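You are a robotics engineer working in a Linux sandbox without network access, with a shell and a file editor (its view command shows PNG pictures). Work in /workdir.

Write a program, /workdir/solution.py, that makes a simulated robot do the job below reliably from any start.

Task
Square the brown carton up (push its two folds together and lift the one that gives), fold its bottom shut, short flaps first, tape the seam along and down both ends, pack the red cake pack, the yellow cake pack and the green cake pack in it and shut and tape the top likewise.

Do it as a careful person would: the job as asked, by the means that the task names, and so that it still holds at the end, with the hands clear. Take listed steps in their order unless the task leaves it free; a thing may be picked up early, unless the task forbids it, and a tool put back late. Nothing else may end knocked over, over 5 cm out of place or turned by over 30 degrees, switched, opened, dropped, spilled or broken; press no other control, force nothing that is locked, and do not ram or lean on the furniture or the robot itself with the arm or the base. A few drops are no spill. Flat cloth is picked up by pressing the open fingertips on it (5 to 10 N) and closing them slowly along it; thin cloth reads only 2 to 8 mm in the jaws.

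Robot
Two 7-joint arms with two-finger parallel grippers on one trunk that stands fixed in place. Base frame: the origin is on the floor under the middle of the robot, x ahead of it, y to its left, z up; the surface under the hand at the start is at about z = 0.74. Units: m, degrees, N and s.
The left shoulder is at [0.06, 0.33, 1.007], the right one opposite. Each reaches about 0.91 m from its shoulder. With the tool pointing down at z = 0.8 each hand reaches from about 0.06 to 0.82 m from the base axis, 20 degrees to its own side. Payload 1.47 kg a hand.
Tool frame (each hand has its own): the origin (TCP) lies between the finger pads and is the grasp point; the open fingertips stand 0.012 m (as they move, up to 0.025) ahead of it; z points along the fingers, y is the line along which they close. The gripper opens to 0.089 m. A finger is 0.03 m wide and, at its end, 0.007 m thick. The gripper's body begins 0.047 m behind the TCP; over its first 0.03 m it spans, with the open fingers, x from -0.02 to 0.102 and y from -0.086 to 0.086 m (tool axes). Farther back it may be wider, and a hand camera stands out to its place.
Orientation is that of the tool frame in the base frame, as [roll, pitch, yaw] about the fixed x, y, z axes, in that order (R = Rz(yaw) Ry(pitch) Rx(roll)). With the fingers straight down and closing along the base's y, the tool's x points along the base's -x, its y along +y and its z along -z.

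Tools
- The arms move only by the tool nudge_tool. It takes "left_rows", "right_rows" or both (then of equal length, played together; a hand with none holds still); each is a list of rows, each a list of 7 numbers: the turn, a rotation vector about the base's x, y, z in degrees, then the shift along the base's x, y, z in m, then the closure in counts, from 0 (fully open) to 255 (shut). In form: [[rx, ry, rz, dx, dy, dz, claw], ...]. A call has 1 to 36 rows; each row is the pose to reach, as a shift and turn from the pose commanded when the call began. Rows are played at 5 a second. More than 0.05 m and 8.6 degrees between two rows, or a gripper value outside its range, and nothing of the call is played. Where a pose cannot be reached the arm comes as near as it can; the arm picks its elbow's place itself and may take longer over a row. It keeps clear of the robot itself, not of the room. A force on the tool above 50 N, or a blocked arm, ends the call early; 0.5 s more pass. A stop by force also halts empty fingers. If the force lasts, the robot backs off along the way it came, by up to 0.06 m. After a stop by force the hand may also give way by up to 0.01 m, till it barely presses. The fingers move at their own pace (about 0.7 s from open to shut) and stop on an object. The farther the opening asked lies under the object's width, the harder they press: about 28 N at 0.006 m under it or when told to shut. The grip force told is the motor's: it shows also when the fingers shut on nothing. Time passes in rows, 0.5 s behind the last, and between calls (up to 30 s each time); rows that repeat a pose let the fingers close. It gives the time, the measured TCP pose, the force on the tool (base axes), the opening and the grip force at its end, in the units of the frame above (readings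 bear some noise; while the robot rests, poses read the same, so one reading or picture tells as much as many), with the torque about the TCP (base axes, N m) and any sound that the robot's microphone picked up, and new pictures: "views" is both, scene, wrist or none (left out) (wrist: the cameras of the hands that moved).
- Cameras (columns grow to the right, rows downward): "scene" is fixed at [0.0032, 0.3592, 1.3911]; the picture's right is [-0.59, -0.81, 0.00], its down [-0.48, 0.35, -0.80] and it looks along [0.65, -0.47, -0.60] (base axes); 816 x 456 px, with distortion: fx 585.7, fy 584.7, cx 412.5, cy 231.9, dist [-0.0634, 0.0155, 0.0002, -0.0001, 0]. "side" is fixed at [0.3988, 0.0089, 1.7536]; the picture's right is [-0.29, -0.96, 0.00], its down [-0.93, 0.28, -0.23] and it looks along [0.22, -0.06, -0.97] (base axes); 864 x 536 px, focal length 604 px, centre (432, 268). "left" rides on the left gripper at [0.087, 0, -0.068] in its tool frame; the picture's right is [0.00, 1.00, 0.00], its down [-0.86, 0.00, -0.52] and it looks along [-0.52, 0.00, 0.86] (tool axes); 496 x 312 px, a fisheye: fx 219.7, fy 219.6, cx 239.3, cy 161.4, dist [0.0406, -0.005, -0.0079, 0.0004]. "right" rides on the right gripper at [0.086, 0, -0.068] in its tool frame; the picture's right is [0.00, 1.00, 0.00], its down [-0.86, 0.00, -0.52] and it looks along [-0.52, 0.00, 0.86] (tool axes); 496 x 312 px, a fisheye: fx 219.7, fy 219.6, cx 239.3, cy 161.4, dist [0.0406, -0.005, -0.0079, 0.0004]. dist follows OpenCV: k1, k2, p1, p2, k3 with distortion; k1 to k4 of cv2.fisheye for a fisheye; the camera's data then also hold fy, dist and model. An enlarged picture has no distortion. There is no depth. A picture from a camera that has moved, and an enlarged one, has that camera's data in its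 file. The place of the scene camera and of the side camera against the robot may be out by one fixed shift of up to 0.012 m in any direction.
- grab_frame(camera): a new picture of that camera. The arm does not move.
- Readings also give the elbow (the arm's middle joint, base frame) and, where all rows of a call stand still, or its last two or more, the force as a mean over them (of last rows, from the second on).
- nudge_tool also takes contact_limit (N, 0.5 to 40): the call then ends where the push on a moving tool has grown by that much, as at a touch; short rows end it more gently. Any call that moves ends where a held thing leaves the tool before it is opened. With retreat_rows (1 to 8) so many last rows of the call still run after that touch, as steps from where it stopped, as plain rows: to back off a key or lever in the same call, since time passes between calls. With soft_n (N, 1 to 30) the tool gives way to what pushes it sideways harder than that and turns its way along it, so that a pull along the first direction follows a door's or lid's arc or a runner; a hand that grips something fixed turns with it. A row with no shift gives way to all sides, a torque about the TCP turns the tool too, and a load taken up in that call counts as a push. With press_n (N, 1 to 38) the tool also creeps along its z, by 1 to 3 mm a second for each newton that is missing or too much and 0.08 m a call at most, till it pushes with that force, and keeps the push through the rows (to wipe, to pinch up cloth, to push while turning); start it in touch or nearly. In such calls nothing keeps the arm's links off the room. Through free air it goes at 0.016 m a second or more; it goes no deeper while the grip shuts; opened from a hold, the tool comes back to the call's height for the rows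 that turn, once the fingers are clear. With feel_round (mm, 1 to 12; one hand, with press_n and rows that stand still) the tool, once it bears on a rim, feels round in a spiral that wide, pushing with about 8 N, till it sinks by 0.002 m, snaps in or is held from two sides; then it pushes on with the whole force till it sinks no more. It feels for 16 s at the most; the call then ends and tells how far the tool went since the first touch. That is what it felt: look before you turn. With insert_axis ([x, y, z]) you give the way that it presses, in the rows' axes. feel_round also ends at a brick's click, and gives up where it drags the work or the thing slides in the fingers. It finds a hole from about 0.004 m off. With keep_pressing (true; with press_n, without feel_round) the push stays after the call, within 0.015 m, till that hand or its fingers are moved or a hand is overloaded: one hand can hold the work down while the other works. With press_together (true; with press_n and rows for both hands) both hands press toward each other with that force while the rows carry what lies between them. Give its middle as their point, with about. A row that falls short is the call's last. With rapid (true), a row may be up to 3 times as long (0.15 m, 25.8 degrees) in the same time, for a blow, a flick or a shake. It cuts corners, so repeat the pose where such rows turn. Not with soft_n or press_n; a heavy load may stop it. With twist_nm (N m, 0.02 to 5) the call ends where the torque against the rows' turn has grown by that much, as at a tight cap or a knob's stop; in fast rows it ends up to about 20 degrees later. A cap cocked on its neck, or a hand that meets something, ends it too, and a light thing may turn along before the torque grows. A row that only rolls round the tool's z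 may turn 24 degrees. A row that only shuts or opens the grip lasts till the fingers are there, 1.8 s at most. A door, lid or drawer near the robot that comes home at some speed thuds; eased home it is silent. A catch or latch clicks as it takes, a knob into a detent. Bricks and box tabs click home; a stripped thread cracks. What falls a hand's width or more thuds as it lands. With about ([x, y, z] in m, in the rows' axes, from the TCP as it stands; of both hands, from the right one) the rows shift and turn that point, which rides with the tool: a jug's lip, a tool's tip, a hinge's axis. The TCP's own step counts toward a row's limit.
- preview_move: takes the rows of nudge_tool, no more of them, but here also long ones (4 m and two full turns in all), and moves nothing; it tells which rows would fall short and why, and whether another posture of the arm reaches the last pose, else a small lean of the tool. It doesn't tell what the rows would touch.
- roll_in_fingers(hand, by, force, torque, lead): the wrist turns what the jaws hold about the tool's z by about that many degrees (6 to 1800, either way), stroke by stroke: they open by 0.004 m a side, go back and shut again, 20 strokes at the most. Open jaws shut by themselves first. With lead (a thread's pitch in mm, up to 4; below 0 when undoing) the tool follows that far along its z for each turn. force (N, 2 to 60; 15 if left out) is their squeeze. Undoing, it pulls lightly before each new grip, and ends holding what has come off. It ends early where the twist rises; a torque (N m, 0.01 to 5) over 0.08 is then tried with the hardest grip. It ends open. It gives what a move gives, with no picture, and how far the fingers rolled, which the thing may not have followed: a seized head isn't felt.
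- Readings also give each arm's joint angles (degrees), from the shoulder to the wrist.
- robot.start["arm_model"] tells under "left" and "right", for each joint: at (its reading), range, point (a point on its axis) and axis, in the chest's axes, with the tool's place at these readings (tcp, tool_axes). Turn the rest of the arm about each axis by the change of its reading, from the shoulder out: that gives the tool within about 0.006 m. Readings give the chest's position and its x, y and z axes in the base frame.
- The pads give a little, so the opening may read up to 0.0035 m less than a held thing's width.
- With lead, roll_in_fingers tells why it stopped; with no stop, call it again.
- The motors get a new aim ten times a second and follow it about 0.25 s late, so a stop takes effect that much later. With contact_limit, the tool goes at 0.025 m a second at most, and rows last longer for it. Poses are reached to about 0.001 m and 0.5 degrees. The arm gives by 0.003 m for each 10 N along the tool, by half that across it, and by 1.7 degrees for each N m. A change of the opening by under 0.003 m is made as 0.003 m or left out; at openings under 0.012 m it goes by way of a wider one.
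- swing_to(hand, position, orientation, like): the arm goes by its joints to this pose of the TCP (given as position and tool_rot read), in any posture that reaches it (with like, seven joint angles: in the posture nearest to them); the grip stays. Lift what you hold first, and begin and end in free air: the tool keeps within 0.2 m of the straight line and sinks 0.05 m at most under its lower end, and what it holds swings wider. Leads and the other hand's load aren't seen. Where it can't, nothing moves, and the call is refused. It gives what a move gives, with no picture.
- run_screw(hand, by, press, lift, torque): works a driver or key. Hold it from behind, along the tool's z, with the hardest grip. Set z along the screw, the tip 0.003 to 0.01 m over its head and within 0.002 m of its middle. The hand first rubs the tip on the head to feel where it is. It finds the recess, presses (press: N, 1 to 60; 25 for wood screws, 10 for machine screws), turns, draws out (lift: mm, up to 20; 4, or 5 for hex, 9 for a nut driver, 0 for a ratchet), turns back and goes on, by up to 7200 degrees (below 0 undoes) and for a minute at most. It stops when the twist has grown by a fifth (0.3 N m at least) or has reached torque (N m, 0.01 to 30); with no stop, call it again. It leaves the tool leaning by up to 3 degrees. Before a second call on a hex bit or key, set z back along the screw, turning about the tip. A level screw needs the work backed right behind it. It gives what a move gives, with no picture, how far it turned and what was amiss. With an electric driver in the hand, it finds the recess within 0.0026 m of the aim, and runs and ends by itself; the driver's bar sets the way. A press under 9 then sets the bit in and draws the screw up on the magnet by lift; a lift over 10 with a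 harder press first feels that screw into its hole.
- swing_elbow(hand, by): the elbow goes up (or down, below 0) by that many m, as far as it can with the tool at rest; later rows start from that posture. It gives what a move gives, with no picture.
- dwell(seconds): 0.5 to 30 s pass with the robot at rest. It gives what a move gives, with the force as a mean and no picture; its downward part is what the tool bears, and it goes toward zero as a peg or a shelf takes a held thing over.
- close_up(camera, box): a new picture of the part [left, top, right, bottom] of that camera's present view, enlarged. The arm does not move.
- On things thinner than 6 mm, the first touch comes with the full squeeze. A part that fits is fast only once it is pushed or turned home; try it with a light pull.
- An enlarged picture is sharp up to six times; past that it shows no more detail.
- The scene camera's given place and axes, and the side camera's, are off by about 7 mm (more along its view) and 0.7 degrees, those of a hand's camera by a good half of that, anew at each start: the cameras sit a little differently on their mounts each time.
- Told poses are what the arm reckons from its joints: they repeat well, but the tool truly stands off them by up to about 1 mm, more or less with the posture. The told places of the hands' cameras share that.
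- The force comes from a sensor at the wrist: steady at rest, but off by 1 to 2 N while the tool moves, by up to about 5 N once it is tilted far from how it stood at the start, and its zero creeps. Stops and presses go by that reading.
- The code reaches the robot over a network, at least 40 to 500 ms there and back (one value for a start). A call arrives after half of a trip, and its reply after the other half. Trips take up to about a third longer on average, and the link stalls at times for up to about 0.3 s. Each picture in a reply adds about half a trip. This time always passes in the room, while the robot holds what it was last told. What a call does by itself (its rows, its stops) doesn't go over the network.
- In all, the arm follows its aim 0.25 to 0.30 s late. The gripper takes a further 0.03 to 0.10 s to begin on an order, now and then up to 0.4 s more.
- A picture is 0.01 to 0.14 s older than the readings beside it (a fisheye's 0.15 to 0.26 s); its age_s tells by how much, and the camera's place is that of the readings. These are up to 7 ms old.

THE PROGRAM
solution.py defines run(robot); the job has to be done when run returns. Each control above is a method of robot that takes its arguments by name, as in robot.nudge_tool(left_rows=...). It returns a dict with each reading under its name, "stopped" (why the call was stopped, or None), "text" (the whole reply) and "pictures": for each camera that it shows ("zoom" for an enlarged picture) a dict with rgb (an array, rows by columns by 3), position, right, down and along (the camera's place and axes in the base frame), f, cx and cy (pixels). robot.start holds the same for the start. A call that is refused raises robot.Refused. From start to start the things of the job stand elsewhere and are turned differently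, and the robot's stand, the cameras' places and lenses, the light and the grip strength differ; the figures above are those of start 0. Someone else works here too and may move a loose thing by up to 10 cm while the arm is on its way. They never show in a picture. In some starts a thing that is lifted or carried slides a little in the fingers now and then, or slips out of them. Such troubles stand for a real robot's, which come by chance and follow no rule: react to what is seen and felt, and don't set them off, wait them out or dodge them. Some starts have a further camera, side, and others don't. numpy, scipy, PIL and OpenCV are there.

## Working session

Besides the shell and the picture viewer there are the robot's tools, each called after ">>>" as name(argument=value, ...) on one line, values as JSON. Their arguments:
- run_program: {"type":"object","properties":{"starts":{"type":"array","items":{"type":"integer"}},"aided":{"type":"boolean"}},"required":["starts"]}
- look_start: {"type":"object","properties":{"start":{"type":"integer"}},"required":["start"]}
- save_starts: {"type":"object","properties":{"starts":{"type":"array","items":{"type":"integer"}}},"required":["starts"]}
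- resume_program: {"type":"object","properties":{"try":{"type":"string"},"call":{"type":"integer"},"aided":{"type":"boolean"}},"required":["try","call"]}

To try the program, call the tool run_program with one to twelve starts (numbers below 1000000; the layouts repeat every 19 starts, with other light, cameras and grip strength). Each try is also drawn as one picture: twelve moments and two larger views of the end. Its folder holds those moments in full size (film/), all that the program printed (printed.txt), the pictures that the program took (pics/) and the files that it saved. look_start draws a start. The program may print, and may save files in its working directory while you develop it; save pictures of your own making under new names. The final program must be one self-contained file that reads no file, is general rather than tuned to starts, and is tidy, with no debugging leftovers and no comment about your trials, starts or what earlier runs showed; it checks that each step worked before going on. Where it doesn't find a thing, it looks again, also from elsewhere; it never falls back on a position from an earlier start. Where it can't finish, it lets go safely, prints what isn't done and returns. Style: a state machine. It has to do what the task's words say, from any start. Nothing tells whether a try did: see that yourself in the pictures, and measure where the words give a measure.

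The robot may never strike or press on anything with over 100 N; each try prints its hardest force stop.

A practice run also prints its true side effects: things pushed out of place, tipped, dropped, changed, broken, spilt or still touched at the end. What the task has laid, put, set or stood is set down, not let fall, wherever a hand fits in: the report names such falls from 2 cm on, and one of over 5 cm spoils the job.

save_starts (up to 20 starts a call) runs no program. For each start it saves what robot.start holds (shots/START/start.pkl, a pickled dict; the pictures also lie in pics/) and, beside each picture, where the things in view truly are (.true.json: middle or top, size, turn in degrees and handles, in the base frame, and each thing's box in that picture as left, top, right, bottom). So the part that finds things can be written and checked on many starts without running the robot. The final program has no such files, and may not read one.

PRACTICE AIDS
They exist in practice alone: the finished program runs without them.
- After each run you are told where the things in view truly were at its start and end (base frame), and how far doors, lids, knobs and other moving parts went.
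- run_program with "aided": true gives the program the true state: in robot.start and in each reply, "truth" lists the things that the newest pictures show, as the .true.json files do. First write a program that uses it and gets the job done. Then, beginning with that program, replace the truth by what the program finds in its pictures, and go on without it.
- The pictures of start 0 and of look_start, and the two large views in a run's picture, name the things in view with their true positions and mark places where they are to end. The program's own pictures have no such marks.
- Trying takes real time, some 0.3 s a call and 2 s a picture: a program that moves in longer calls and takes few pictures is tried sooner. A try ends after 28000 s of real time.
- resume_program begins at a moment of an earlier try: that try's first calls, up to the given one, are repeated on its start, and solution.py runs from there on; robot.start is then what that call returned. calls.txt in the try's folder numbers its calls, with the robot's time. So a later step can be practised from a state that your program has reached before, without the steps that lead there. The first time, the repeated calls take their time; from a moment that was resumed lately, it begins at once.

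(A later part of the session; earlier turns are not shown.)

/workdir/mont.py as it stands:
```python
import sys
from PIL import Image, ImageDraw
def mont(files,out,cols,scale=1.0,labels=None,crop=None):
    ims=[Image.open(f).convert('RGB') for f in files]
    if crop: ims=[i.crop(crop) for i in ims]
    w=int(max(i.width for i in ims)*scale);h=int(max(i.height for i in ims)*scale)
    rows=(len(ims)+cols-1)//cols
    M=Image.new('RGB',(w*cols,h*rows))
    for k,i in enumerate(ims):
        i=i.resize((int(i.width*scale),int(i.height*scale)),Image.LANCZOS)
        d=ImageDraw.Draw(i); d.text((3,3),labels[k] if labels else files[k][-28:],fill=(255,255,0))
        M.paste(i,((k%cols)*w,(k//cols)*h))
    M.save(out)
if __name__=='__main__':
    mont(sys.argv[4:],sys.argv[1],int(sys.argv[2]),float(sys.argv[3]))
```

View /workdir/v/a.png

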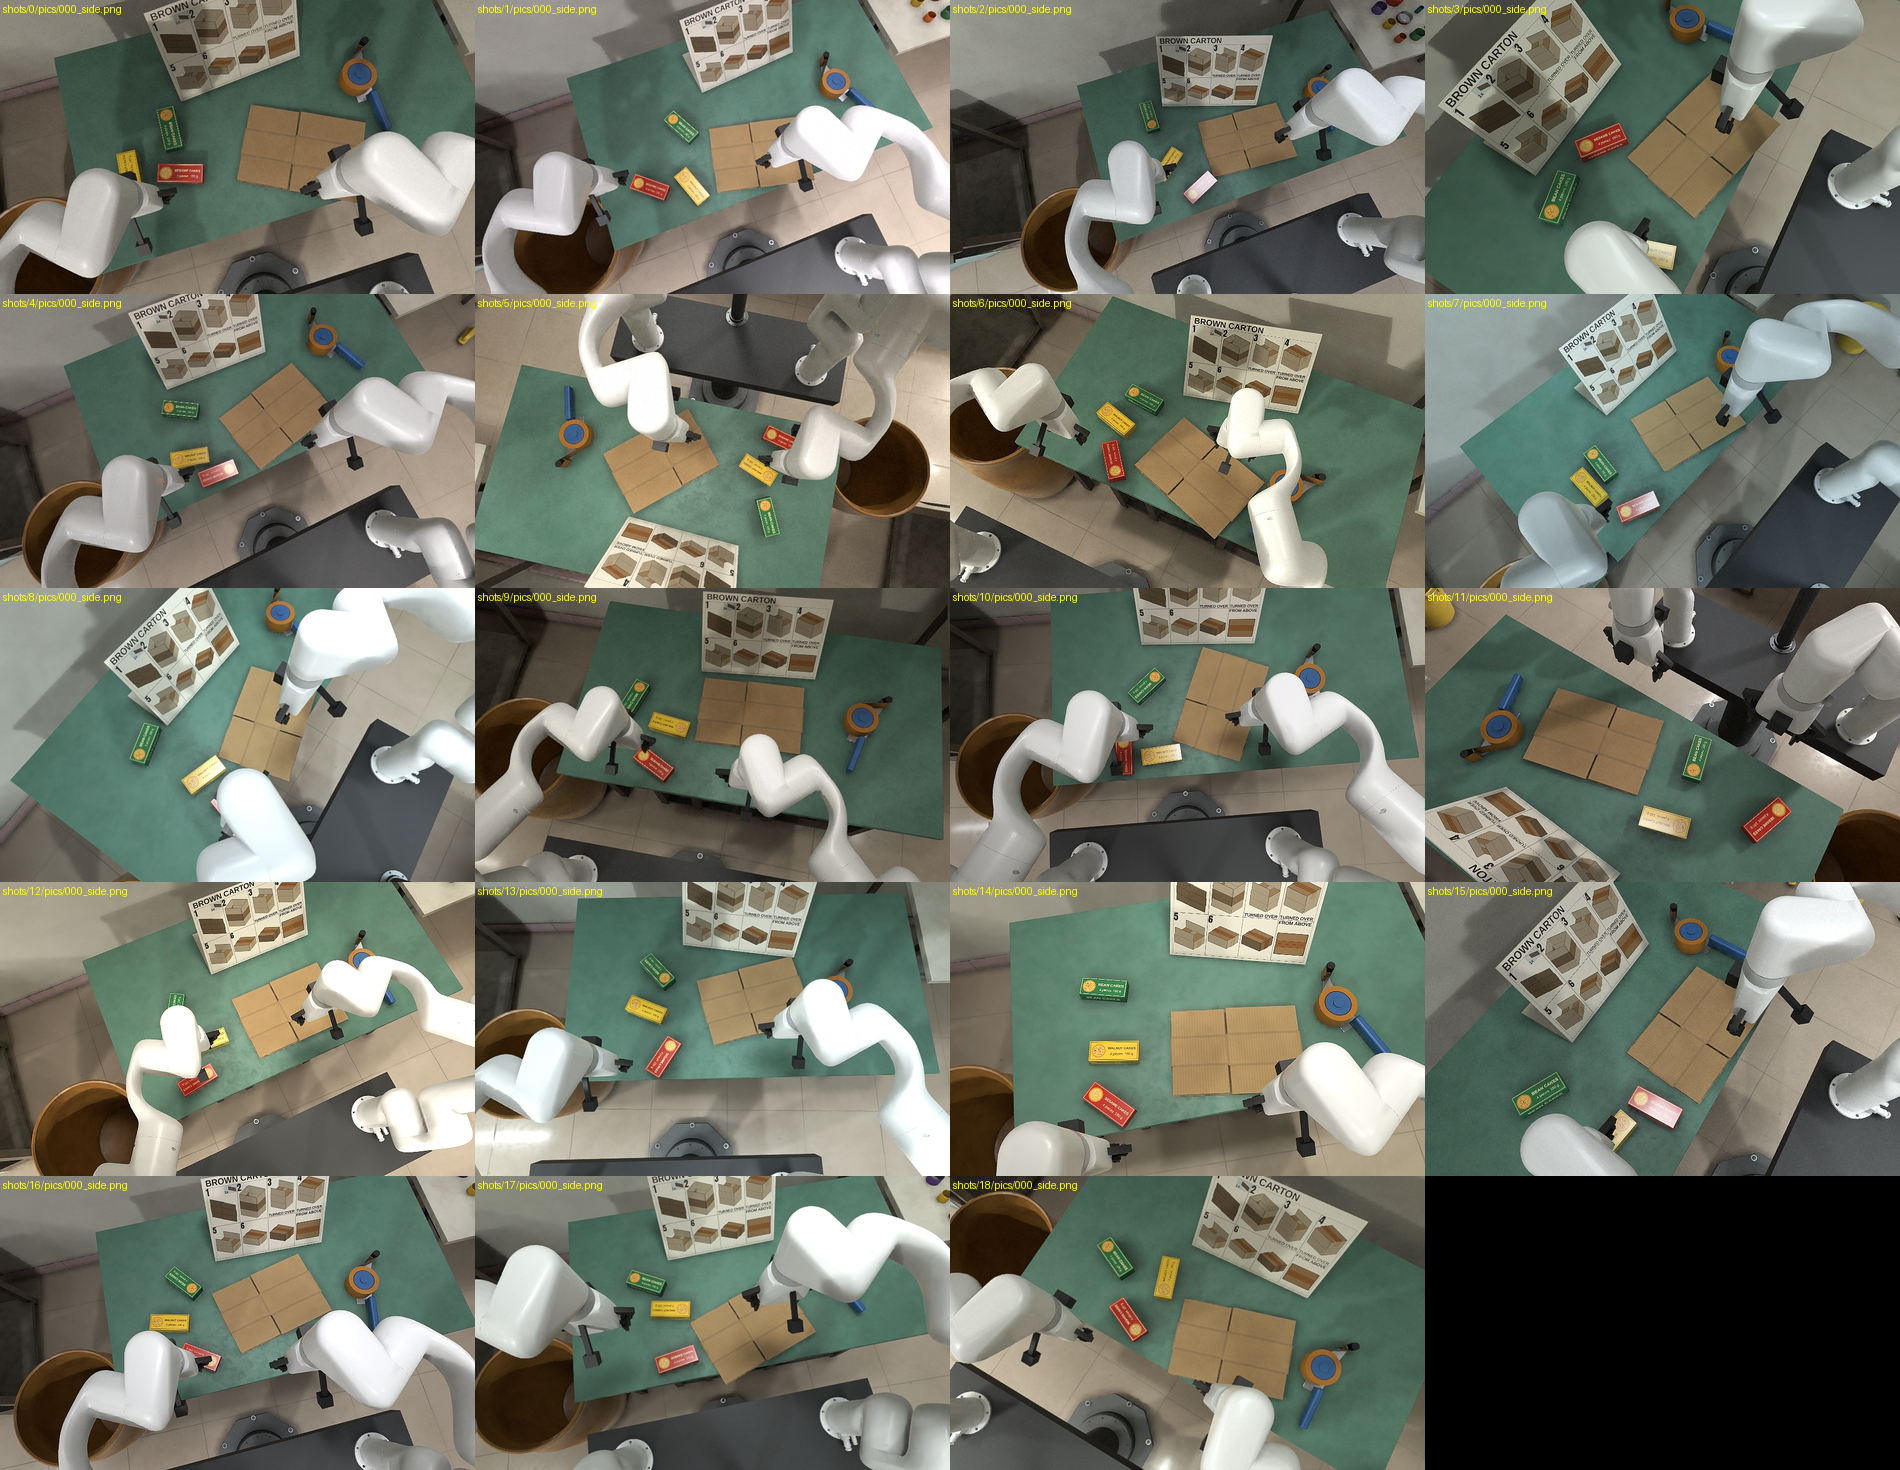

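View /workdir/v/b.png

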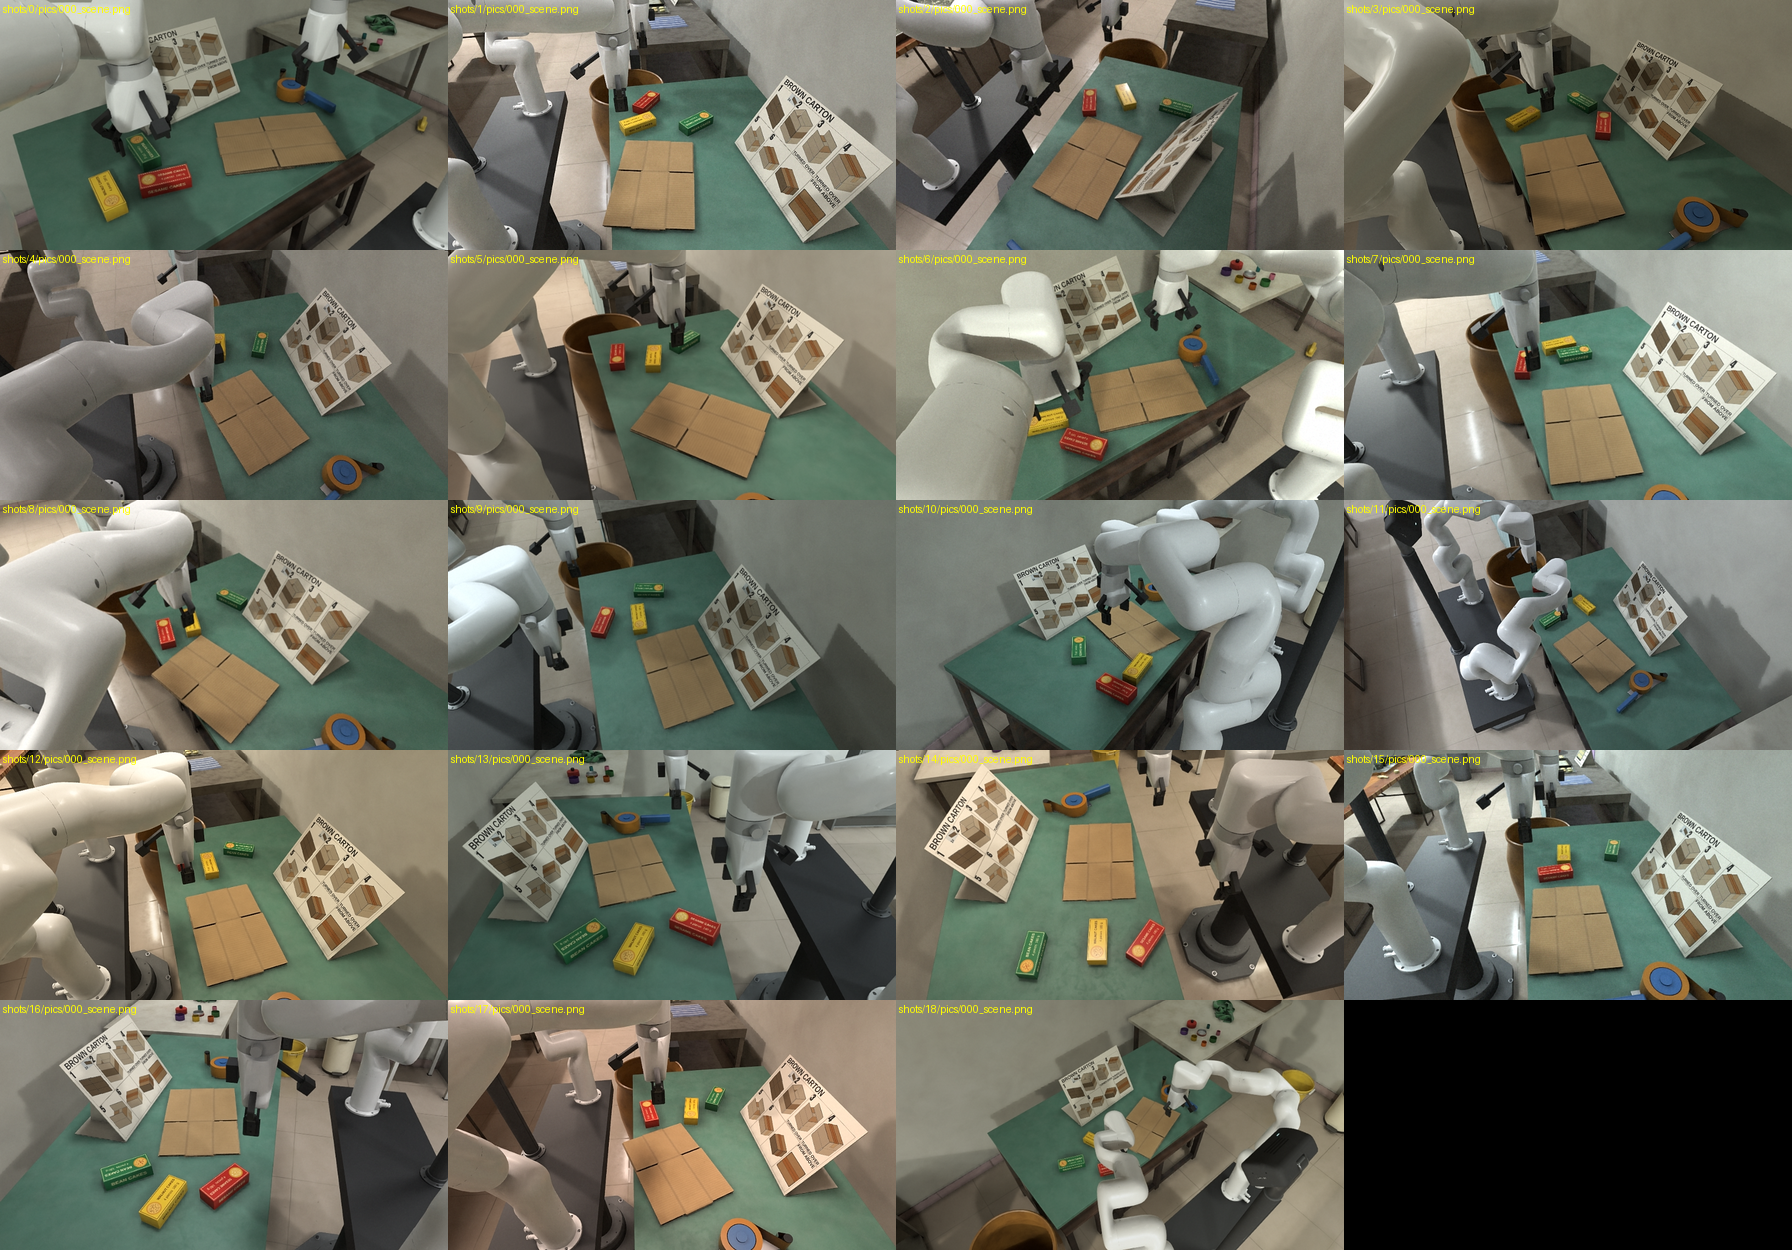

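```bash
cd /workdir; cat > solution.py <<'E'
import numpy as np, json
from PIL import Image
from scipy.spatial.transform import Rotation as Rot
def run(robot):
    print([a for a in dir(robot) if not a.startswith('_')])
    print(json.dumps(robot.start.get('truth')))
    for box in ([260,0,480,150],[420,0,620,150],[260,60,440,200],[400,30,620,200]):
        r=robot.close_up(camera='side',box=box)
    r=robot.close_up(camera='side',box=[60,60,240,280])
    r=robot.close_up(camera='scene',box=[400,60,760,440])
    r=robot.close_up(camera='scene',box=[500,80,720,260])
    r=robot.close_up(camera='scene',box=[560,180,780,360])
    r=robot.close_up(camera='scene',box=[500,250,720,430])
    print(r['text'])
    print({k:v for k,v in r['pictures']['zoom'].items() if k!='rgb'}, r['pictures']['zoom']['rgb'].shape)
    print(json.dumps(r.get('truth')))
E
```

```text
(no output)
```

>>> run_program(starts=[7], aided=true)

```text
start 7: the program ran to its end; ended at 3 s after 9 calls; force stops 0; side effects: none; picture: runs/002_start7/film.png
truly, at the start (base frame, m): brown carton middle [0.611, -0.088, 0.742], turned -104.0 degrees; red cake pack middle [0.493, 0.194, 0.759], turned -112.0 degrees; brown carton inside top [0.572, -0.078, 0.823], turned -104.0 degrees; yellow cake pack middle [0.662, 0.262, 0.759], turned 179.0 degrees; green cake pack middle [0.697, 0.181, 0.759], turned 174.0 degrees; brown carton back bottom flap middle [0.487, -0.221, 0.751], turned to 0.0 degrees (shut 90.0, open 0.0); brown carton right bottom flap middle [0.485, -0.247, 0.745], turned to -0.0 degrees (shut 90.0, open 0.0); brown carton front bottom flap middle [0.527, -0.066, 0.742], turned to 0.0 degrees (shut 90.0, open 0.0); brown carton left bottom flap middle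 [0.537, -0.043, 0.748], turned to 0.0 degrees (shut 90.0, open 0.0); brown carton back wall middle [0.571, -0.243, 0.751], turned to 178.0 degrees (shut 90.0, open 0.0); brown carton right wall middle [0.565, -0.267, 0.745], turned to 2.0 degrees (shut 90.0, open 0.0); brown carton left wall middle [0.617, -0.063, 0.748], turned to 2.0 degrees (shut 90.0, open 0.0); brown carton back top flap middle [0.655, -0.264, 0.751], turned to 0.0 degrees (shut 90.0, open 0.0); brown carton right top flap middle [0.645, -0.287, 0.745], turned to -0.0 degrees (shut 90.0, open 0.0); brown carton left top flap middle [0.697, -0.084, 0.748], turned to 0.0 degrees (shut 90.0, open 0.0); brown carton front top flap middle [0.694, -0.109, 0.742], turned to 0.0 degrees (shut 90.0, open 0.0)
truly, at the end (base frame, m): brown carton middle [0.611, -0.088, 0.742], turned -104.0 degrees; red cake pack middle [0.493, 0.194, 0.759], turned -112.0 degrees; brown carton inside top [0.572, -0.078, 0.823], turned -104.0 degrees; yellow cake pack middle [0.662, 0.262, 0.759], turned 179.0 degrees; green cake pack middle [0.697, 0.181, 0.759], turned 174.0 degrees; brown carton back bottom flap middle [0.487, -0.221, 0.751], turned to 0.0 degrees (shut 90.0, open 0.0); brown carton right bottom flap middle [0.485, -0.247, 0.745], turned to -0.0 degrees (shut 90.0, open 0.0); brown carton front bottom flap middle [0.527, -0.066, 0.742], turned to 0.0 degrees (shut 90.0, open 0.0); brown carton left bottom flap middle [0.537, -0.043, 0.748], turned to 0.0 degrees (shut 90.0, open 0.0); brown carton back wall middle [0.571, -0.243, 0.751], turned to 178.0 degrees (shut 90.0, open 0.0); brown carton right wall middle [0.565, -0.267, 0.745], turned to 2.0 degrees (shut 90.0, open 0.0); brown carton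 left wall middle [0.617, -0.063, 0.748], turned to 2.0 degrees (shut 90.0, open 0.0); brown carton back top flap middle [0.655, -0.264, 0.751], turned to 0.0 degrees (shut 90.0, open 0.0); brown carton right top flap middle [0.645, -0.287, 0.745], turned to -0.0 degrees (shut 90.0, open 0.0); brown carton left top flap middle [0.697, -0.084, 0.748], turned to 0.0 degrees (shut 90.0, open 0.0); brown carton front top flap middle [0.694, -0.109, 0.742], turned to 0.0 degrees (shut 90.0, open 0.0)
truly, parts that move: brown carton back bottom flap turns from 90 (shut) to 0 (open) degrees: 0 at the start, 0 to 0 on the way, 0 at the end; brown carton right bottom flap turns from 90 (shut) to 0 (open) degrees: -0 at the start, -0 to -0 on the way, -0 at the end; brown carton front bottom flap turns from 90 (shut) to 0 (open) degrees: 0 at the start, 0 to 0 on the way, 0 at the end; brown carton left bottom flap turns from 90 (shut) to 0 (open) degrees: 0 at the start, 0 to 0 on the way, 0 at the end; brown carton back wall turns from 90 (shut) to 0 (open) degrees: 178 at the start, 178 to 178 on the way, 178 at the end; brown carton right wall turns from 90 (shut) to 0 (open) degrees: 2 at the start, 2 to 2 on the way, 2 at the end; brown carton left wall turns from 90 (shut) to 0 (open) degrees: 2 at the start, 2 to 2 on the way, 2 at the end; brown carton back top flap turns from 90 (shut) to 0 (open) degrees: 0 at the start, 0 to 0 on the way, 0 at the end
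59], "size": [0.135, 0.056, 0.038], "yaw": 174.0, "tilt": 0, "foot_top_z": [0.74, 0.778]}, {"name": "brown carton back bottom flap", "centre": [0.487, -0.221, 0.751], "handles": [[0.448, -0.246, 0.751]], "moves": "turns", "axis": [-0.25, -0.97, 0.0], "pivot": [0.527, -0.231, 0.751], "now": 0.0, "shut_open": [90.0, 0.0]}, {"name": "brown carton right bottom flap", "centre": [0.485, -0.247, 0.745], "handles": [[0.46, -0.214, 0.744]], "moves": "turns", "axis": [0.25, 0.97, -0.03], "pivot": [0.524, -0.257, 0.745], "now": -0.0, "shut_open": [90.0, 0.0]}, {"name": "brown carton front bottom flap", "centre": [0.527, -0.066, 0.742], "handles": [[0.504, -0.026, 0.742]], "moves": "turns", "axis": [0.25, 0.97, 0.0], "pivot": [0.566, -0.077, 0.742], "now": 0.0, "shut_open": [90.0, 0.0]}, {"name": "brown carton left bottom flap", "centre": [0.537, -0.043, 0.748], "handles": [[0.499, -0.06, 0.749]], "moves": "turns", "axis": [-0.25, -0.97, 0.03], "pivot": [0.576, -0.053, 0.748], "now": 0.0, "shut_open": [90.0, 0.0]}, {"name": "brown carton back wall", "centre": [0.571, -0.243, 0.751], "moves": "turns", "axis": [-0.97, 0.25, 0.0], "pivot": [0.545, -0.345, 0.749], "now": 178.0, "shut_open": [90.0, 0.0]}, {"name": "brown carton right wall", "centre": [0.565, -0.267, 0.745], "moves": "turns", "axis": [-0.97, 0.25, 0.0], "pivot": [0.585, -0.19, 0.743], "now": 2.0, "shut_open": [90.0, 0.0]}, {"name": "brown carton left wall", "centre": [0.617, -0.063, 0.748], "moves": "turns", "axis": [-0.97, 0.25, 0.0], "pivot": [0.597, -0.141, 0.749], "now": 2.0, "shut_open": [90.0, 0.0]}, {"name": "brown carton back top flap", "centre": [0.655, -0.264, 0.751], "handles": [[0.686, -0.272, 0.751]], "moves": "turns", "axis": [0.25, 0.97, 0.0], "pivot": [0.615, -0.254, 0.751], "now": 0.0, "shut_open": [90.0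, 0.0]}, {"name": "brown carton right top flap", "centre": [0.645, -0.287, 0.745], "handles": [[0.676, -0.295, 0.745]], "moves": "turns", "axis": [-0.25, -0.97, 0.03], "pivot": [0.605, -0.277, 0.745], "now": -0.0, "shut_open": [90.0, 0.0]}, {"name": "brown carton left top flap", "centre": [0.697, -0.084, 0.748], "handles": [[0.728, -0.092, 0.748]], "moves": "turns", "axis": [0.25, 0.97, -0.03], "pivot": [0.657, -0.074, 0.748], "now": 0.0, "shut_open": [90.0, 0.0]}, {"name": "brown carton front top flap", "centre": [0.694, -0.109, 0.742], "handles": [[0.725, -0.117, 0.742]], "moves": "turns", "axis": [-0.25, -0.97, 0.0], "pivot": [0.655, -0.099, 0.742], "now": 0.0, "shut_open": [90.0, 0.0]}]
```

```bash
cd /workdir; ls -R runs/002_start7 | head -80; cat runs/002_start7/calls.txt; head -c 800 runs/002_start7/printed.txt; python3 mont.py v/a.png 2 1.0 $(ls runs/002_start7/pics/*zoom*.png | sed -n '6,9p')
```

```text
runs/002_start7:
calls.txt
film
film.png
pics
printed.txt
solution.py

runs/002_start7/film:
00_0s.png
01_0s.png
02_0s.png
03_0s.png
04_0s.png
05_0s.png
06_3s.png
07_3s.png
08_3s.png
09_3s.png
10_3s.png
11_3s.png

runs/002_start7/pics:
000_left.json
000_left.png
000_right.json
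000_right.png
000_scene.json
000_scene.png
000_side.json
000_side.png
001_zoom.json
001_zoom.png
002_zoom.json
002_zoom.png
003_zoom.json
003_zoom.png
004_zoom.json
004_zoom.png
005_zoom.json
005_zoom.png
006_zoom.json
006_zoom.png
007_zoom.json
007_zoom.png
008_zoom.json
008_zoom.png
009_zoom.json
009_zoom.png
1 0.2 s close_up
2 0.5 s close_up
3 0.8 s close_up
4 1.2 s close_up
5 1.5 s close_up
6 1.9 s close_up
7 2.2 s close_up
8 2.5 s close_up
9 2.9 s close_up
['Refused', 'start']
[{"name": "brown carton", "centre": [0.611, -0.088, 0.742], "size": [0.21, 0.091, 0.004], "yaw": -104.0, "tilt": 0, "foot_top_z": [0.74, 0.743]}, {"name": "red cake pack", "centre": [0.493, 0.194, 0.759], "size": [0.135, 0.056, 0.038], "yaw": -112.0, "tilt": 0, "foot_top_z": [0.74, 0.778]}, {"name": "brown carton inside", "top": [0.572, -0.078, 0.823], "size": [0.198, 0.148], "yaw": -104.0}, {"name": "yellow cake pack", "centre": [0.662, 0.262, 0.759], "size": [0.135, 0.056, 0.038], "yaw": 179.0, "tilt": 0, "foot_top_z": [0.74, 0.778]}, {"name": "green cake pack", "centre": [0.697, 0.181, 0.759], "size": [0.135, 0.056, 0.038], "yaw": 174.0, "tilt": 0, "foot_top_z": [0.74, 0.778]}, {"name": "brown carton back bottom flap", "centre": [0.487, -0.221, 0.751], "handles": [[
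```

View /workdir/v/a.png

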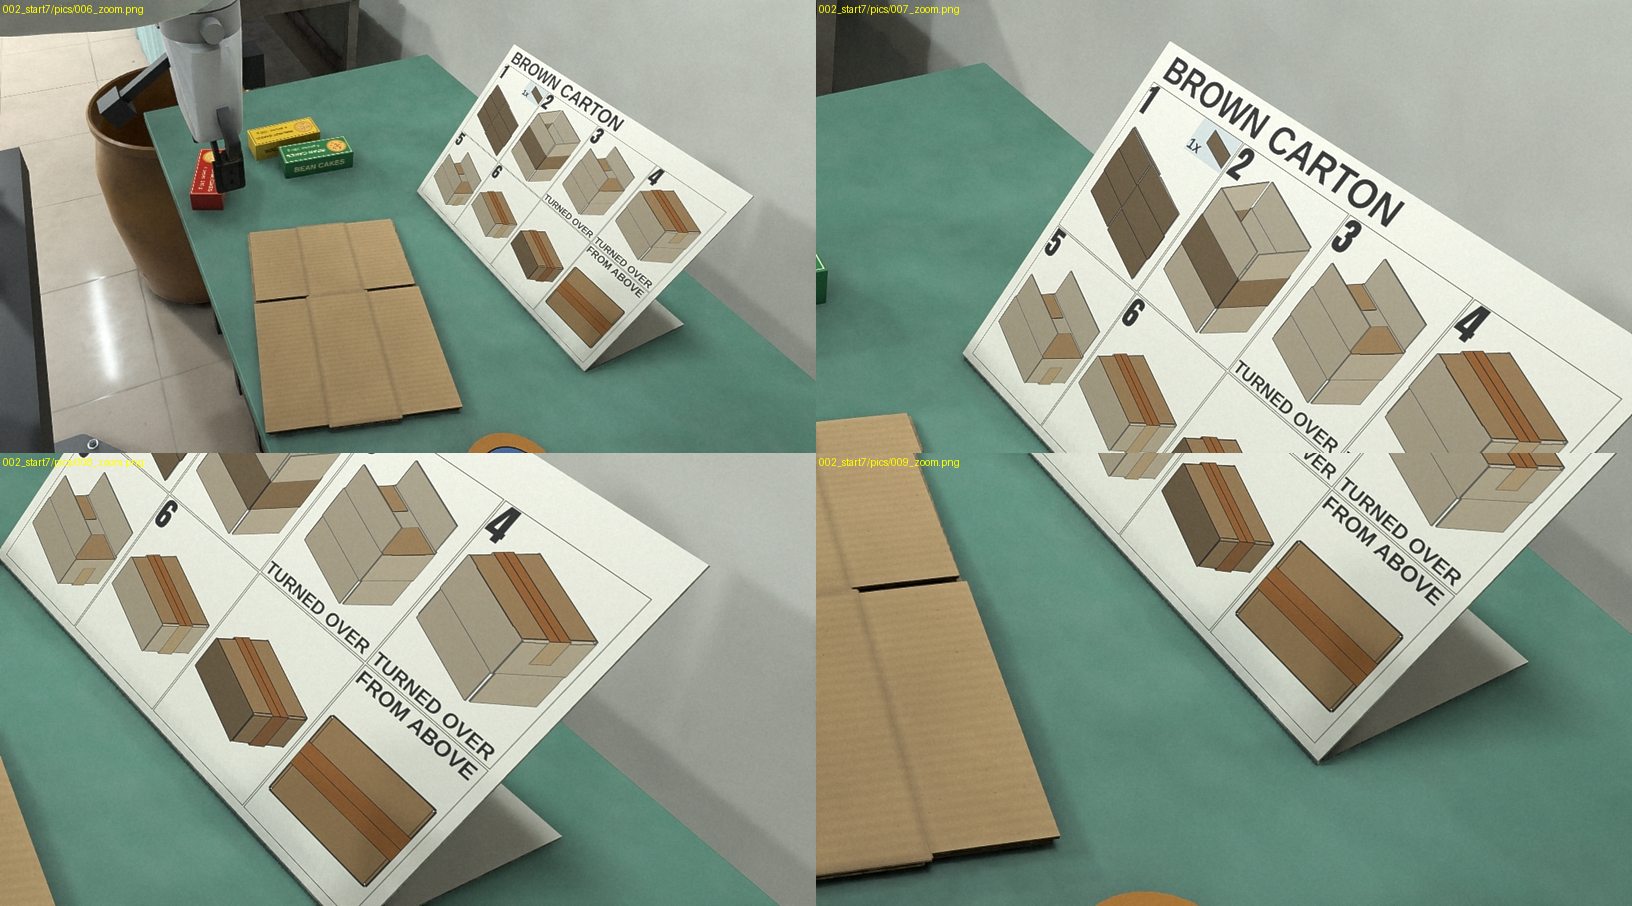

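```bash
cd /workdir; grep -h -o '{"name": "blue t[^}]*}' shots/*/pics/*.true.json | head; grep -h -o '{"name": "leaf[^}]*}' shots/*/pics/*.true.json | head -3; python3 - <<'E'
import pickle
for i in range(19):
    d=pickle.load(open(f'/workdir/shots/{i}/start.pkl','rb'))
    print(i,d['left_joint angles'],d['right_joint angles'],d['pictures']['scene']['position'],d['pictures']['side']['position'],d['pictures']['scene']['rgb'].shape, d['pictures']['left']['f'], d['arm_model']['left']['point'][0])
E
cat > solution.py <<'E'
import numpy as np, json
from PIL import Image
from scipy.spatial.transform import Rotation as Rot
def frame(z,xhint):
    z=np.array(z,float);z/=np.linalg.norm(z);x=np.array(xhint,float);x-=z*(x@z);x/=np.linalg.norm(x)
    return np.column_stack([x,np.cross(z,x),z])
def run(robot):
    def goto(h,p,R):
        try:
            r=robot.swing_to(hand=h,position=[float(v) for v in p],orientation=[float(v) for v in Rot.from_matrix(R).as_euler('xyz',degrees=True)])
            print(r['text'])
            return r
        except robot.Refused as e:
            print('refused',e)
    def zoom(cam,pt,half,pic=None):
        pic=pic or robot.grab_frame(camera=cam)['pictures'][cam]
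        d=np.array(pt)-pic['position'];v=np.array([d@pic['right'],d@pic['down'],d@pic['along']])
        if pic.get('model')=='fisheye':
            r=np.hypot(v[0],v[1]);th=np.arctan2(r,v[2]);u=v[:2]/r*th*(1+.04*th*th)
        else: u=v[:2]/v[2]
        u=u*pic['f']+[pic['cx'],pic['cy']]
        H,W=pic['rgb'].shape[:2]
        b=[max(0,u[0]-half),max(0,u[1]-half*H/W),min(W,u[0]+half),min(H,u[1]+half*H/W)]
        try: return robot.close_up(camera=cam,box=[int(x) for x in b])
        except robot.Refused as e: print(e)
    g=np.array([0.677,-0.544,0.769])
    goto('right',[0.62,-0.544,0.95],frame([0,0,-1],[-1,0,0]))
    zoom('right',g,160)
    zoom('right',g+[.1,0,0],70)
    zoom('right',g+[0,0,0],70)
    goto('right',[0.72,-0.544,0.90],frame([0,0,-1],[-1,0,0]))
    zoom('right',g+[.1,0,0],100)
    goto('right',[0.76,-0.39,0.85],frame([0,-.5,-1],[0,1,0]))
    zoom('right',g+[.08,0,0],130)
    goto('right',[0.70,-0.55,0.98],frame([0,0,-1],[-1,0,0]))
    goto('right',[0.74,-0.66,0.86],frame([0,.5,-1],[0,-1,0]))
    zoom('right',g+[.08,0,0],130)
    goto('right',[0.4,-0.6,1.05],frame([0,0,-1],[-1,0,0]))
    zoom('side',g,90)
    zoom('side',g+[.1,0,0],45)
    zoom('scene',g,70)
E
```

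```text
{"name": "blue tape gun", "centre": [0.59, -0.49, 0.769], "size": [0.307, 0.125, 0.058], "yaw": 10.0, "tilt": 0, "foot_top_z": [0.74, 0.798], "handles": [[0.5, -0.523, 0.769]], "box": [-15, 113, 41, 226]}
{"name": "blue tape gun", "centre": [0.59, -0.49, 0.769], "size": [0.307, 0.125, 0.058], "yaw": 10.0, "tilt": 0, "foot_top_z": [0.74, 0.798], "handles": [[0.5, -0.523, 0.769]], "box": [42, 95, 138, 252]}
{"name": "blue tape gun", "centre": [0.59, -0.49, 0.769], "size": [0.307, 0.125, 0.058], "yaw": 10.0, "tilt": 0, "foot_top_z": [0.74, 0.798], "handles": [[0.5, -0.523, 0.769]], "box": [441, 142, 486, 184]}
{"name": "blue tape gun", "centre": [0.59, -0.49, 0.769], "size": [0.307, 0.125, 0.058], "yaw": 10.0, "tilt": 0, "foot_top_z": [0.74, 0.798], "handles": [[0.5, -0.523, 0.769]], "box": [623, 101, 683, 203]}
{"name": "blue tape gun", "centre": [0.673, -0.569, 0.769], "size": [0.307, 0.125, 0.058], "yaw": 1.0, "tilt": 0, "foot_top_z": [0.74, 0.798], "handles": [[0.58, -0.588, 0.769]], "box": [-17, 154, 31, 244]}
{"name": "blue tape gun", "centre": [0.673, -0.569, 0.769], "size": [0.307, 0.125, 0.058], "yaw": 1.0, "tilt": 0, "foot_top_z": [0.74, 0.798], "handles": [[0.58, -0.588, 0.769]], "box": [66, 107, 150, 254]}
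{"name": "blue tape gun", "centre": [0.673, -0.569, 0.769], "size": [0.307, 0.125, 0.058], "yaw": 1.0, "tilt": 0, "foot_top_z": [0.74, 0.798], "handles": [[0.58, -0.588, 0.769]], "box": [277, 110, 405, 153]}
{"name": "blue tape gun", "centre": [0.673, -0.569, 0.769], "size": [0.307, 0.125, 0.058], "yaw": 1.0, "tilt": 0, "foot_top_z": [0.74, 0.798], "handles": [[0.58, -0.588, 0.769]], "box": [640, 140, 688, 233]}
{"name": "blue tape gun", "centre": [0.677, -0.544, 0.769], "size": [0.307, 0.125, 0.058], "yaw": 1.0, "tilt": 0, "foot_top_z": [0.74, 0.798], "handles": [[0.584, -0.563, 0.769]], "box": [-11, 148, 46, 243]}
{"name": "blue tape gun", "centre": [0.677, -0.544, 0.769], "size": [0.307, 0.125, 0.058], "yaw": 1.0, "tilt": 0, "foot_top_z": [0.74, 0.798], "handles": [[0.584, -0.563, 0.769]], "box": [82, 125, 149, 233]}
{"name": "leaflet", "centre": [0.829, -0.02, 0.873], "size": [0.42, 0.193, 0.265], "yaw": -109.0, "tilt": 0, "foot_top_z": [0.74, 1.005], "box": [-8, 183, 202, 356]}
{"name": "leaflet", "centre": [0.829, -0.02, 0.873], "size": [0.42, 0.193, 0.265], "yaw": -109.0, "tilt": 0, "foot_top_z": [0.74, 1.005], "box": [174, 189, 366, 307]}
{"name": "leaflet", "centre": [0.829, -0.02, 0.873], "size": [0.42, 0.193, 0.265], "yaw": -109.0, "tilt": 0, "foot_top_z": [0.74, 1.005], "box": [398, 168, 623, 433]}
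0 [105.6, -29.7, -76.3, 115.7, -29.9, 74.4, -139.9] [80.3, -32.3, -47.2, 121.9, -23.4, 82.1, -138.5] [0.0032 0.3592 1.3911] [0.3988 0.0089 1.7536] (456, 816, 3) 219.7 [0.06, 0.33, 0.0]
1 [100.5, -38.2, -80.4, 106.7, -38.0, 82.6, -151.7] [83.2, -18.8, -49.3, 114.8, -14.6, 78.2, -141.5] [ 0.4639 -0.7923  1.4511] [0.3577 0.0816 1.819 ] (456, 816, 3) 219.7 [0.06, 0.33, 0.0]
2 [72.2, -32.2, -58.9, 121.6, -27.9, 78.0, -156.0] [36.5, -7.0, -7.0, 110.3, -0.9, 76.5, -150.3] [ 0.8033 -0.482   1.5079] [0.3307 0.2575 1.7145] (456, 816, 3) 219.7 [0.06, 0.33, 0.0]
3 [39.9, -8.8, -12.4, 122.8, -2.1, 65.9, -151.4] [77.9, -36.5, -46.0, 125.6, -25.6, 82.4, -138.3] [ 0.2092 -0.7411  1.3902] [0.353  0.1332 1.6585] (456, 816, 3) 219.7 [0.06, 0.33, 0.0]
4 [90.8, -28.0, -65.9, 117.9, -26.2, 75.9, -145.5] [81.0, -29.2, -48.8, 123.5, -22.1, 77.6, -139.0] [ 0.374  -0.5642  1.5443] [0.3809 0.0832 1.7058] (456, 816, 3) 219.7 [0.06, 0.33, 0.0]
5 [37.9, -11.2, -23.1, 126.3, -4.9, 64.1, -162.6] [30.5, -4.5, 0.2, 108.7, 0.0, 75.8, -149.4] [ 0.2231 -0.7109  1.4391] [0.5212 0.0429 1.798 ] (456, 816, 3) 219.7 [0.06, 0.33, 0.0]
6 [40.9, -11.7, -13.6, 113.5, -2.7, 77.8, -151.8] [-54.1, 40.7, 83.6, 91.5, -40.7, 84.6, -148.0] [0.046  0.2315 1.5391] [ 0.1639 -0.3239  2.0495] (456, 816, 3) 219.7 [0.06, 0.33, 0.0]
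7 [73.7, -25.7, -62.4, 117.1, -23.5, 76.7, -160.3] [83.4, -17.4, -49.4, 112.9, -13.4, 79.0, -142.1] [ 0.3271 -0.6741  1.4658] [0.3175 0.2472 1.7246] (456, 816, 3) 219.7 [0.06, 0.33, 0.0]
8 [42.1, -13.9, -3.9, 115.8, -1.0, 78.0, -141.6] [81.4, -30.5, -47.5, 119.9, -22.2, 82.3, -138.8] [ 0.2315 -0.6843  1.5017] [0.3687 0.1065 1.6904] (456, 816, 3) 219.7 [0.06, 0.33, 0.0]
9 [38.5, -18.6, -14.9, 119.7, -4.8, 78.3, -154.6] [60.0, -25.5, -22.1, 120.9, -9.4, 83.1, -139.0] [ 0.5146 -0.5347  1.6236] [ 0.1233 -0.101   2.0869] (456, 816, 3) 219.7 [0.06, 0.33, 0.0]
10 [40.2, -10.2, -12.6, 118.3, -2.3, 71.6, -151.2] [77.9, -18.9, -56.5, 125.4, -16.8, 66.2, -149.9] [-0.0373  0.8296  1.5556] [ 0.3323 -0.0145  1.7684] (456, 816, 3) 219.7 [0.06, 0.33, 0.0]
11 [42.3, -15.3, -4.7, 113.8, -1.3, 81.4, -142.2] [76.4, -37.6, -43.5, 122.5, -25.0, 87.1, -139.1] [ 0.0805 -1.0909  2.1851] [0.735  0.0605 1.7503] (456, 816, 3) 219.7 [0.06, 0.33, 0.0]
12 [48.1, -10.8, -19.4, 113.3, -3.7, 77.0, -150.2] [76.9, -38.4, -45.8, 127.5, -26.7, 82.3, -138.1] [ 0.3538 -0.7593  1.4832] [0.1597 0.1111 2.0863] (456, 816, 3) 219.7 [0.06, 0.33, 0.0]
13 [39.5, -11.6, -13.4, 124.4, -2.9, 66.9, -152.5] [-85.0, 32.2, 99.9, 115.1, -33.1, 74.0, -153.0] [0.5932 0.5785 1.3863] [ 0.3418 -0.1167  1.7521] (456, 816, 3) 219.7 [0.06, 0.33, 0.0]
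14 [36.2, -26.2, -16.6, 127.3, -7.4, 77.9, -157.1] [83.3, -16.8, -51.2, 120.1, -13.8, 71.2, -142.1] [0.664  0.5908 1.5817] [0.35   0.0759 1.7684] (456, 816, 3) 219.7 [0.06, 0.33, 0.0]
15 [14.3, 0.2, 4.3, 113.6, 0.0, 66.1, -161.4] [77.6, -36.2, -45.0, 123.5, -24.9, 84.4, -138.6] [ 0.4382 -0.8461  1.3578] [0.3812 0.1601 1.6871] (456, 816, 3) 219.7 [0.06, 0.33, 0.0]
16 [39.2, -16.1, -14.7, 122.6, -4.3, 73.2, -153.8] [48.0, -18.9, -11.1, 117.3, -3.6, 81.3, -141.9] [0.3952 0.6779 1.406 ] [0.3246 0.0605 1.755 ] (456, 816, 3) 219.7 [0.06, 0.33, 0.0]
17 [63.9, -40.9, -35.9, 125.4, -22.7, 89.7, -144.6] [61.2, -23.8, -22.7, 120.5, -9.0, 81.7, -138.4] [ 0.3453 -0.6712  1.4459] [0.1329 0.0704 1.6988] (456, 816, 3) 219.7 [0.06, 0.33, 0.0]
18 [27.2, -5.6, 2.4, 114.5, 0.2, 71.1, -150.5] [71.9, -22.0, -58.1, 119.5, -19.4, 73.4, -158.6] [-0.1286  0.5435  2.1953] [ 0.4804 -0.1928  1.76  ] (456, 816, 3) 219.7 [0.06, 0.33, 0.0]
```

>>> run_program(starts=[18], aided=true)

```text
start 18: the program ran to its end; ended at 29 s after 24 calls; force stops 0; side effects: none; picture: runs/003_start18/film.png
truly, at the start (base frame, m): brown carton middle [0.613, -0.194, 0.742], turned -73.0 degrees; red cake pack middle [0.548, 0.057, 0.759], turned 66.0 degrees; brown carton inside top [0.575, -0.206, 0.823], turned -73.0 degrees; yellow cake pack middle [0.725, 0.021, 0.759], turned 19.0 degrees; green cake pack middle [0.701, 0.201, 0.759], turned -115.0 degrees; brown carton front bottom flap middle [0.53, -0.22, 0.742], turned to 0.0 degrees (shut 90.0, open 0.0); brown carton left bottom flap middle [0.527, -0.195, 0.748], turned to 0.0 degrees (shut 90.0, open 0.0); brown carton back bottom flap middle [0.578, -0.372, 0.751], turned to 0.0 degrees (shut 90.0, open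 0.0); brown carton left wall middle [0.605, -0.17, 0.748], turned to 2.0 degrees (shut 90.0, open 0.0); brown carton back wall middle [0.66, -0.347, 0.751], turned to 178.0 degrees (shut 90.0, open 0.0); brown carton left top flap middle [0.684, -0.146, 0.748], turned to 0.0 degrees (shut 90.0, open 0.0); brown carton front top flap middle [0.695, -0.168, 0.742], turned to 0.0 degrees (shut 90.0, open 0.0); brown carton back top flap middle [0.743, -0.321, 0.751], turned to 0.0 degrees (shut 90.0, open 0.0); blue tape gun middle [0.677, -0.544, 0.769], turned 1.0 degrees
truly, at the end (base frame, m): brown carton middle [0.613, -0.194, 0.742], turned -73.0 degrees; red cake pack middle [0.548, 0.057, 0.759], turned 66.0 degrees; brown carton inside top [0.575, -0.206, 0.823], turned -73.0 degrees; yellow cake pack middle [0.725, 0.021, 0.759], turned 19.0 degrees; green cake pack middle [0.701, 0.201, 0.759], turned -115.0 degrees; brown carton left bottom flap middle [0.527, -0.195, 0.748], turned to 0.0 degrees (shut 90.0, open 0.0); brown carton right bottom flap middle [0.589, -0.395, 0.745], turned to -0.0 degrees (shut 90.0, open 0.0); brown carton back bottom flap middle [0.578, -0.372, 0.751], turned to 0.0 degrees (shut 90.0, open 0.0); blue tape gun middle [0.677, -0.544, 0.769], turned 1.0 degrees; brown carton left wall middle [0.605, -0.17, 0.748], turned to 2.0 degrees (shut 90.0, open 0.0); brown carton front bottom flap middle [0.53, -0.22, 0.742], turned to 0.0 degrees (shut 90.0, open 0.0); brown carton left top flap middle [0.684, -0.146, 0.748], turned to 0.0 degrees (shut 90.0, open 0.0)
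truly, parts that move: brown carton front bottom flap turns from 90 (shut) to 0 (open) degrees: 0 at the start, 0 to 0 on the way, 0 at the end; brown carton left bottom flap turns from 90 (shut) to 0 (open) degrees: 0 at the start, 0 to 0 on the way, 0 at the end; brown carton back bottom flap turns from 90 (shut) to 0 (open) degrees: 0 at the start, 0 to 0 on the way, 0 at the end; brown carton left wall turns from 90 (shut) to 0 (open) degrees: 2 at the start, 2 to 2 on the way, 2 at the end; brown carton back wall turns from 90 (shut) to 0 (open) degrees: 178 at the start, 178 to 178 on the way, 178 at the end; brown carton left top flap turns from 90 (shut) to 0 (open) degrees: 0 at the start, 0 to 0 on the way, 0 at the end; brown carton front top flap turns from 90 (shut) to 0 (open) degrees: 0 at the start, 0 to 0 on the way, 0 at the end; brown carton back top flap turns from 90 (shut) to 0 (open) degrees: 0 at the start, 0 to 0 on the way, 0 at the end
ight_position: [0.7201, -0.544, 0.8994]
right_tool_rot: [-180.0, 0.0, -179.9]
right_force: [-0.2, 0.1, 0.1]
right_torque: [0.0, -0.04, -0.01]
right_width: 0.0888
right_finger_force: 0.0
right_joint angles: [1.1, 61.4, -48.9, 46.1, 41.6, 85.1, 148.0]
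right_elbow: [0.3341, -0.3642, 1.117]
chest position: [0.0001, 0.0001, 1.0072]
chest axes: [[1.0, 0.0, 0.0], [0.0, 1.0, 0.0], [0.0, 0.0, 1.0]]
time_s: 16.8
left_position: [0.4503, 0.1079, 1.0194]
left_tool_rot: [-180.0, 0.0, 180.0]
left_force: [0.1, 0.2, 0.1]
left_torque: [-0.03, 0.01, 0.0]
left_width: 0.0888
left_finger_force: 0.1
left_joint angles: [27.2, -5.6, 2.4, 114.5, 0.2, 71.1, -150.5]
left_elbow: [0.0802, 0.3171, 1.3039]
right_position: [0.7592, -0.3896, 0.8496]
right_tool_rot: [-179.8, 26.7, 90.3]
right_force: [-0.2, -0.3, 0.0]
right_torque: [0.05, -0.03, 0.0]
right_width: 0.0888
right_finger_force: 0.1
right_joint angles: [-0.3, 58.8, 8.2, 50.1, -34.8, 76.4, -76.2]
right_elbow: [0.3381, -0.3239, 1.114]
chest position: [0.0001, 0.0001, 1.0072]
chest axes: [[1.0, 0.0, 0.0], [0.0, 1.0, 0.0], [0.0, 0.0, 1.0]]
time_s: 22.8
left_position: [0.4503, 0.1079, 1.0194]
left_tool_rot: [-180.0, 0.0, 180.0]
left_force: [0.0, 0.3, -0.2]
left_torque: [-0.05, 0.0, 0.0]
left_width: 0.0888
left_finger_force: 0.1
left_joint angles: [27.2, -5.6, 2.4, 114.5, 0.2, 71.1, -150.5]
left_elbow: [0.0802, 0.3171, 1.3039]
right_position: [0.7004, -0.5502, 0.9803]
right_tool_rot: [-179.8, 0.0, -180.0]
right_force: [-0.1, 0.1, -0.1]
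right_torque: [0.01, -0.02, -0.01]
right_width: 0.0888
right_finger_force: 0.1
right_joint angles: [-0.3, 58.3, -56.3, 39.5, 45.2, 96.0, 147.5]
right_elbow: [0.3241, -0.3751, 1.1359]
chest position: [0.0001, 0.0001, 1.0072]
chest axes: [[1.0, 0.0, 0.0], [0.0, 1.0, 0.0], [0.0, 0.0, 1.0]]
refused it found no way there; nothing moved
time_s: 26.2
left_position: [0.4502, 0.1079, 1.0194]
left_tool_rot: [-180.0, 0.0, 180.0]
left_force: [0.3, 0.4, -0.1]
left_torque: [-0.05, 0.03, 0.0]
left_width: 0.0888
left_finger_force: 0.1
left_joint angles: [27.2, -5.6, 2.4, 114.5, 0.2, 71.1, -150.5]
left_elbow: [0.0802, 0.3171, 1.3039]
right_position: [0.3993, -0.5997, 1.05]
right_tool_rot: [179.9, -0.1, 179.9]
right_force: [-0.2, -0.1, -0.3]
right_torque: [0.02, -0.03, -0.01]
right_width: 0.0888
right_finger_force: 0.0
right_joint angles: [-47.0, -8.9, 7.9, 112.9, 1.3, 76.1, 140.6]
right_elbow: [0.069, -0.3289, 1.3052]
chest position: [0.0001, 0.0002, 1.0072]
chest axes: [[1.0, 0.0, 0.0], [0.0, 1.0, 0.0], [0.0, 0.0, 1.0]]
```

```bash
cd /workdir; ls runs/003_start18/pics/*zoom.png; python3 mont.py v/a.png 3 0.9 $(ls runs/003_start18/pics/*zoom.png)
```

```text
runs/003_start18/pics/004_zoom.png
runs/003_start18/pics/006_zoom.png
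runs/003_start18/pics/008_zoom.png
runs/003_start18/pics/011_zoom.png
runs/003_start18/pics/015_zoom.png
runs/003_start18/pics/020_zoom.png
runs/003_start18/pics/023_zoom.png
runs/003_start18/pics/025_zoom.png
runs/003_start18/pics/027_zoom.png
```

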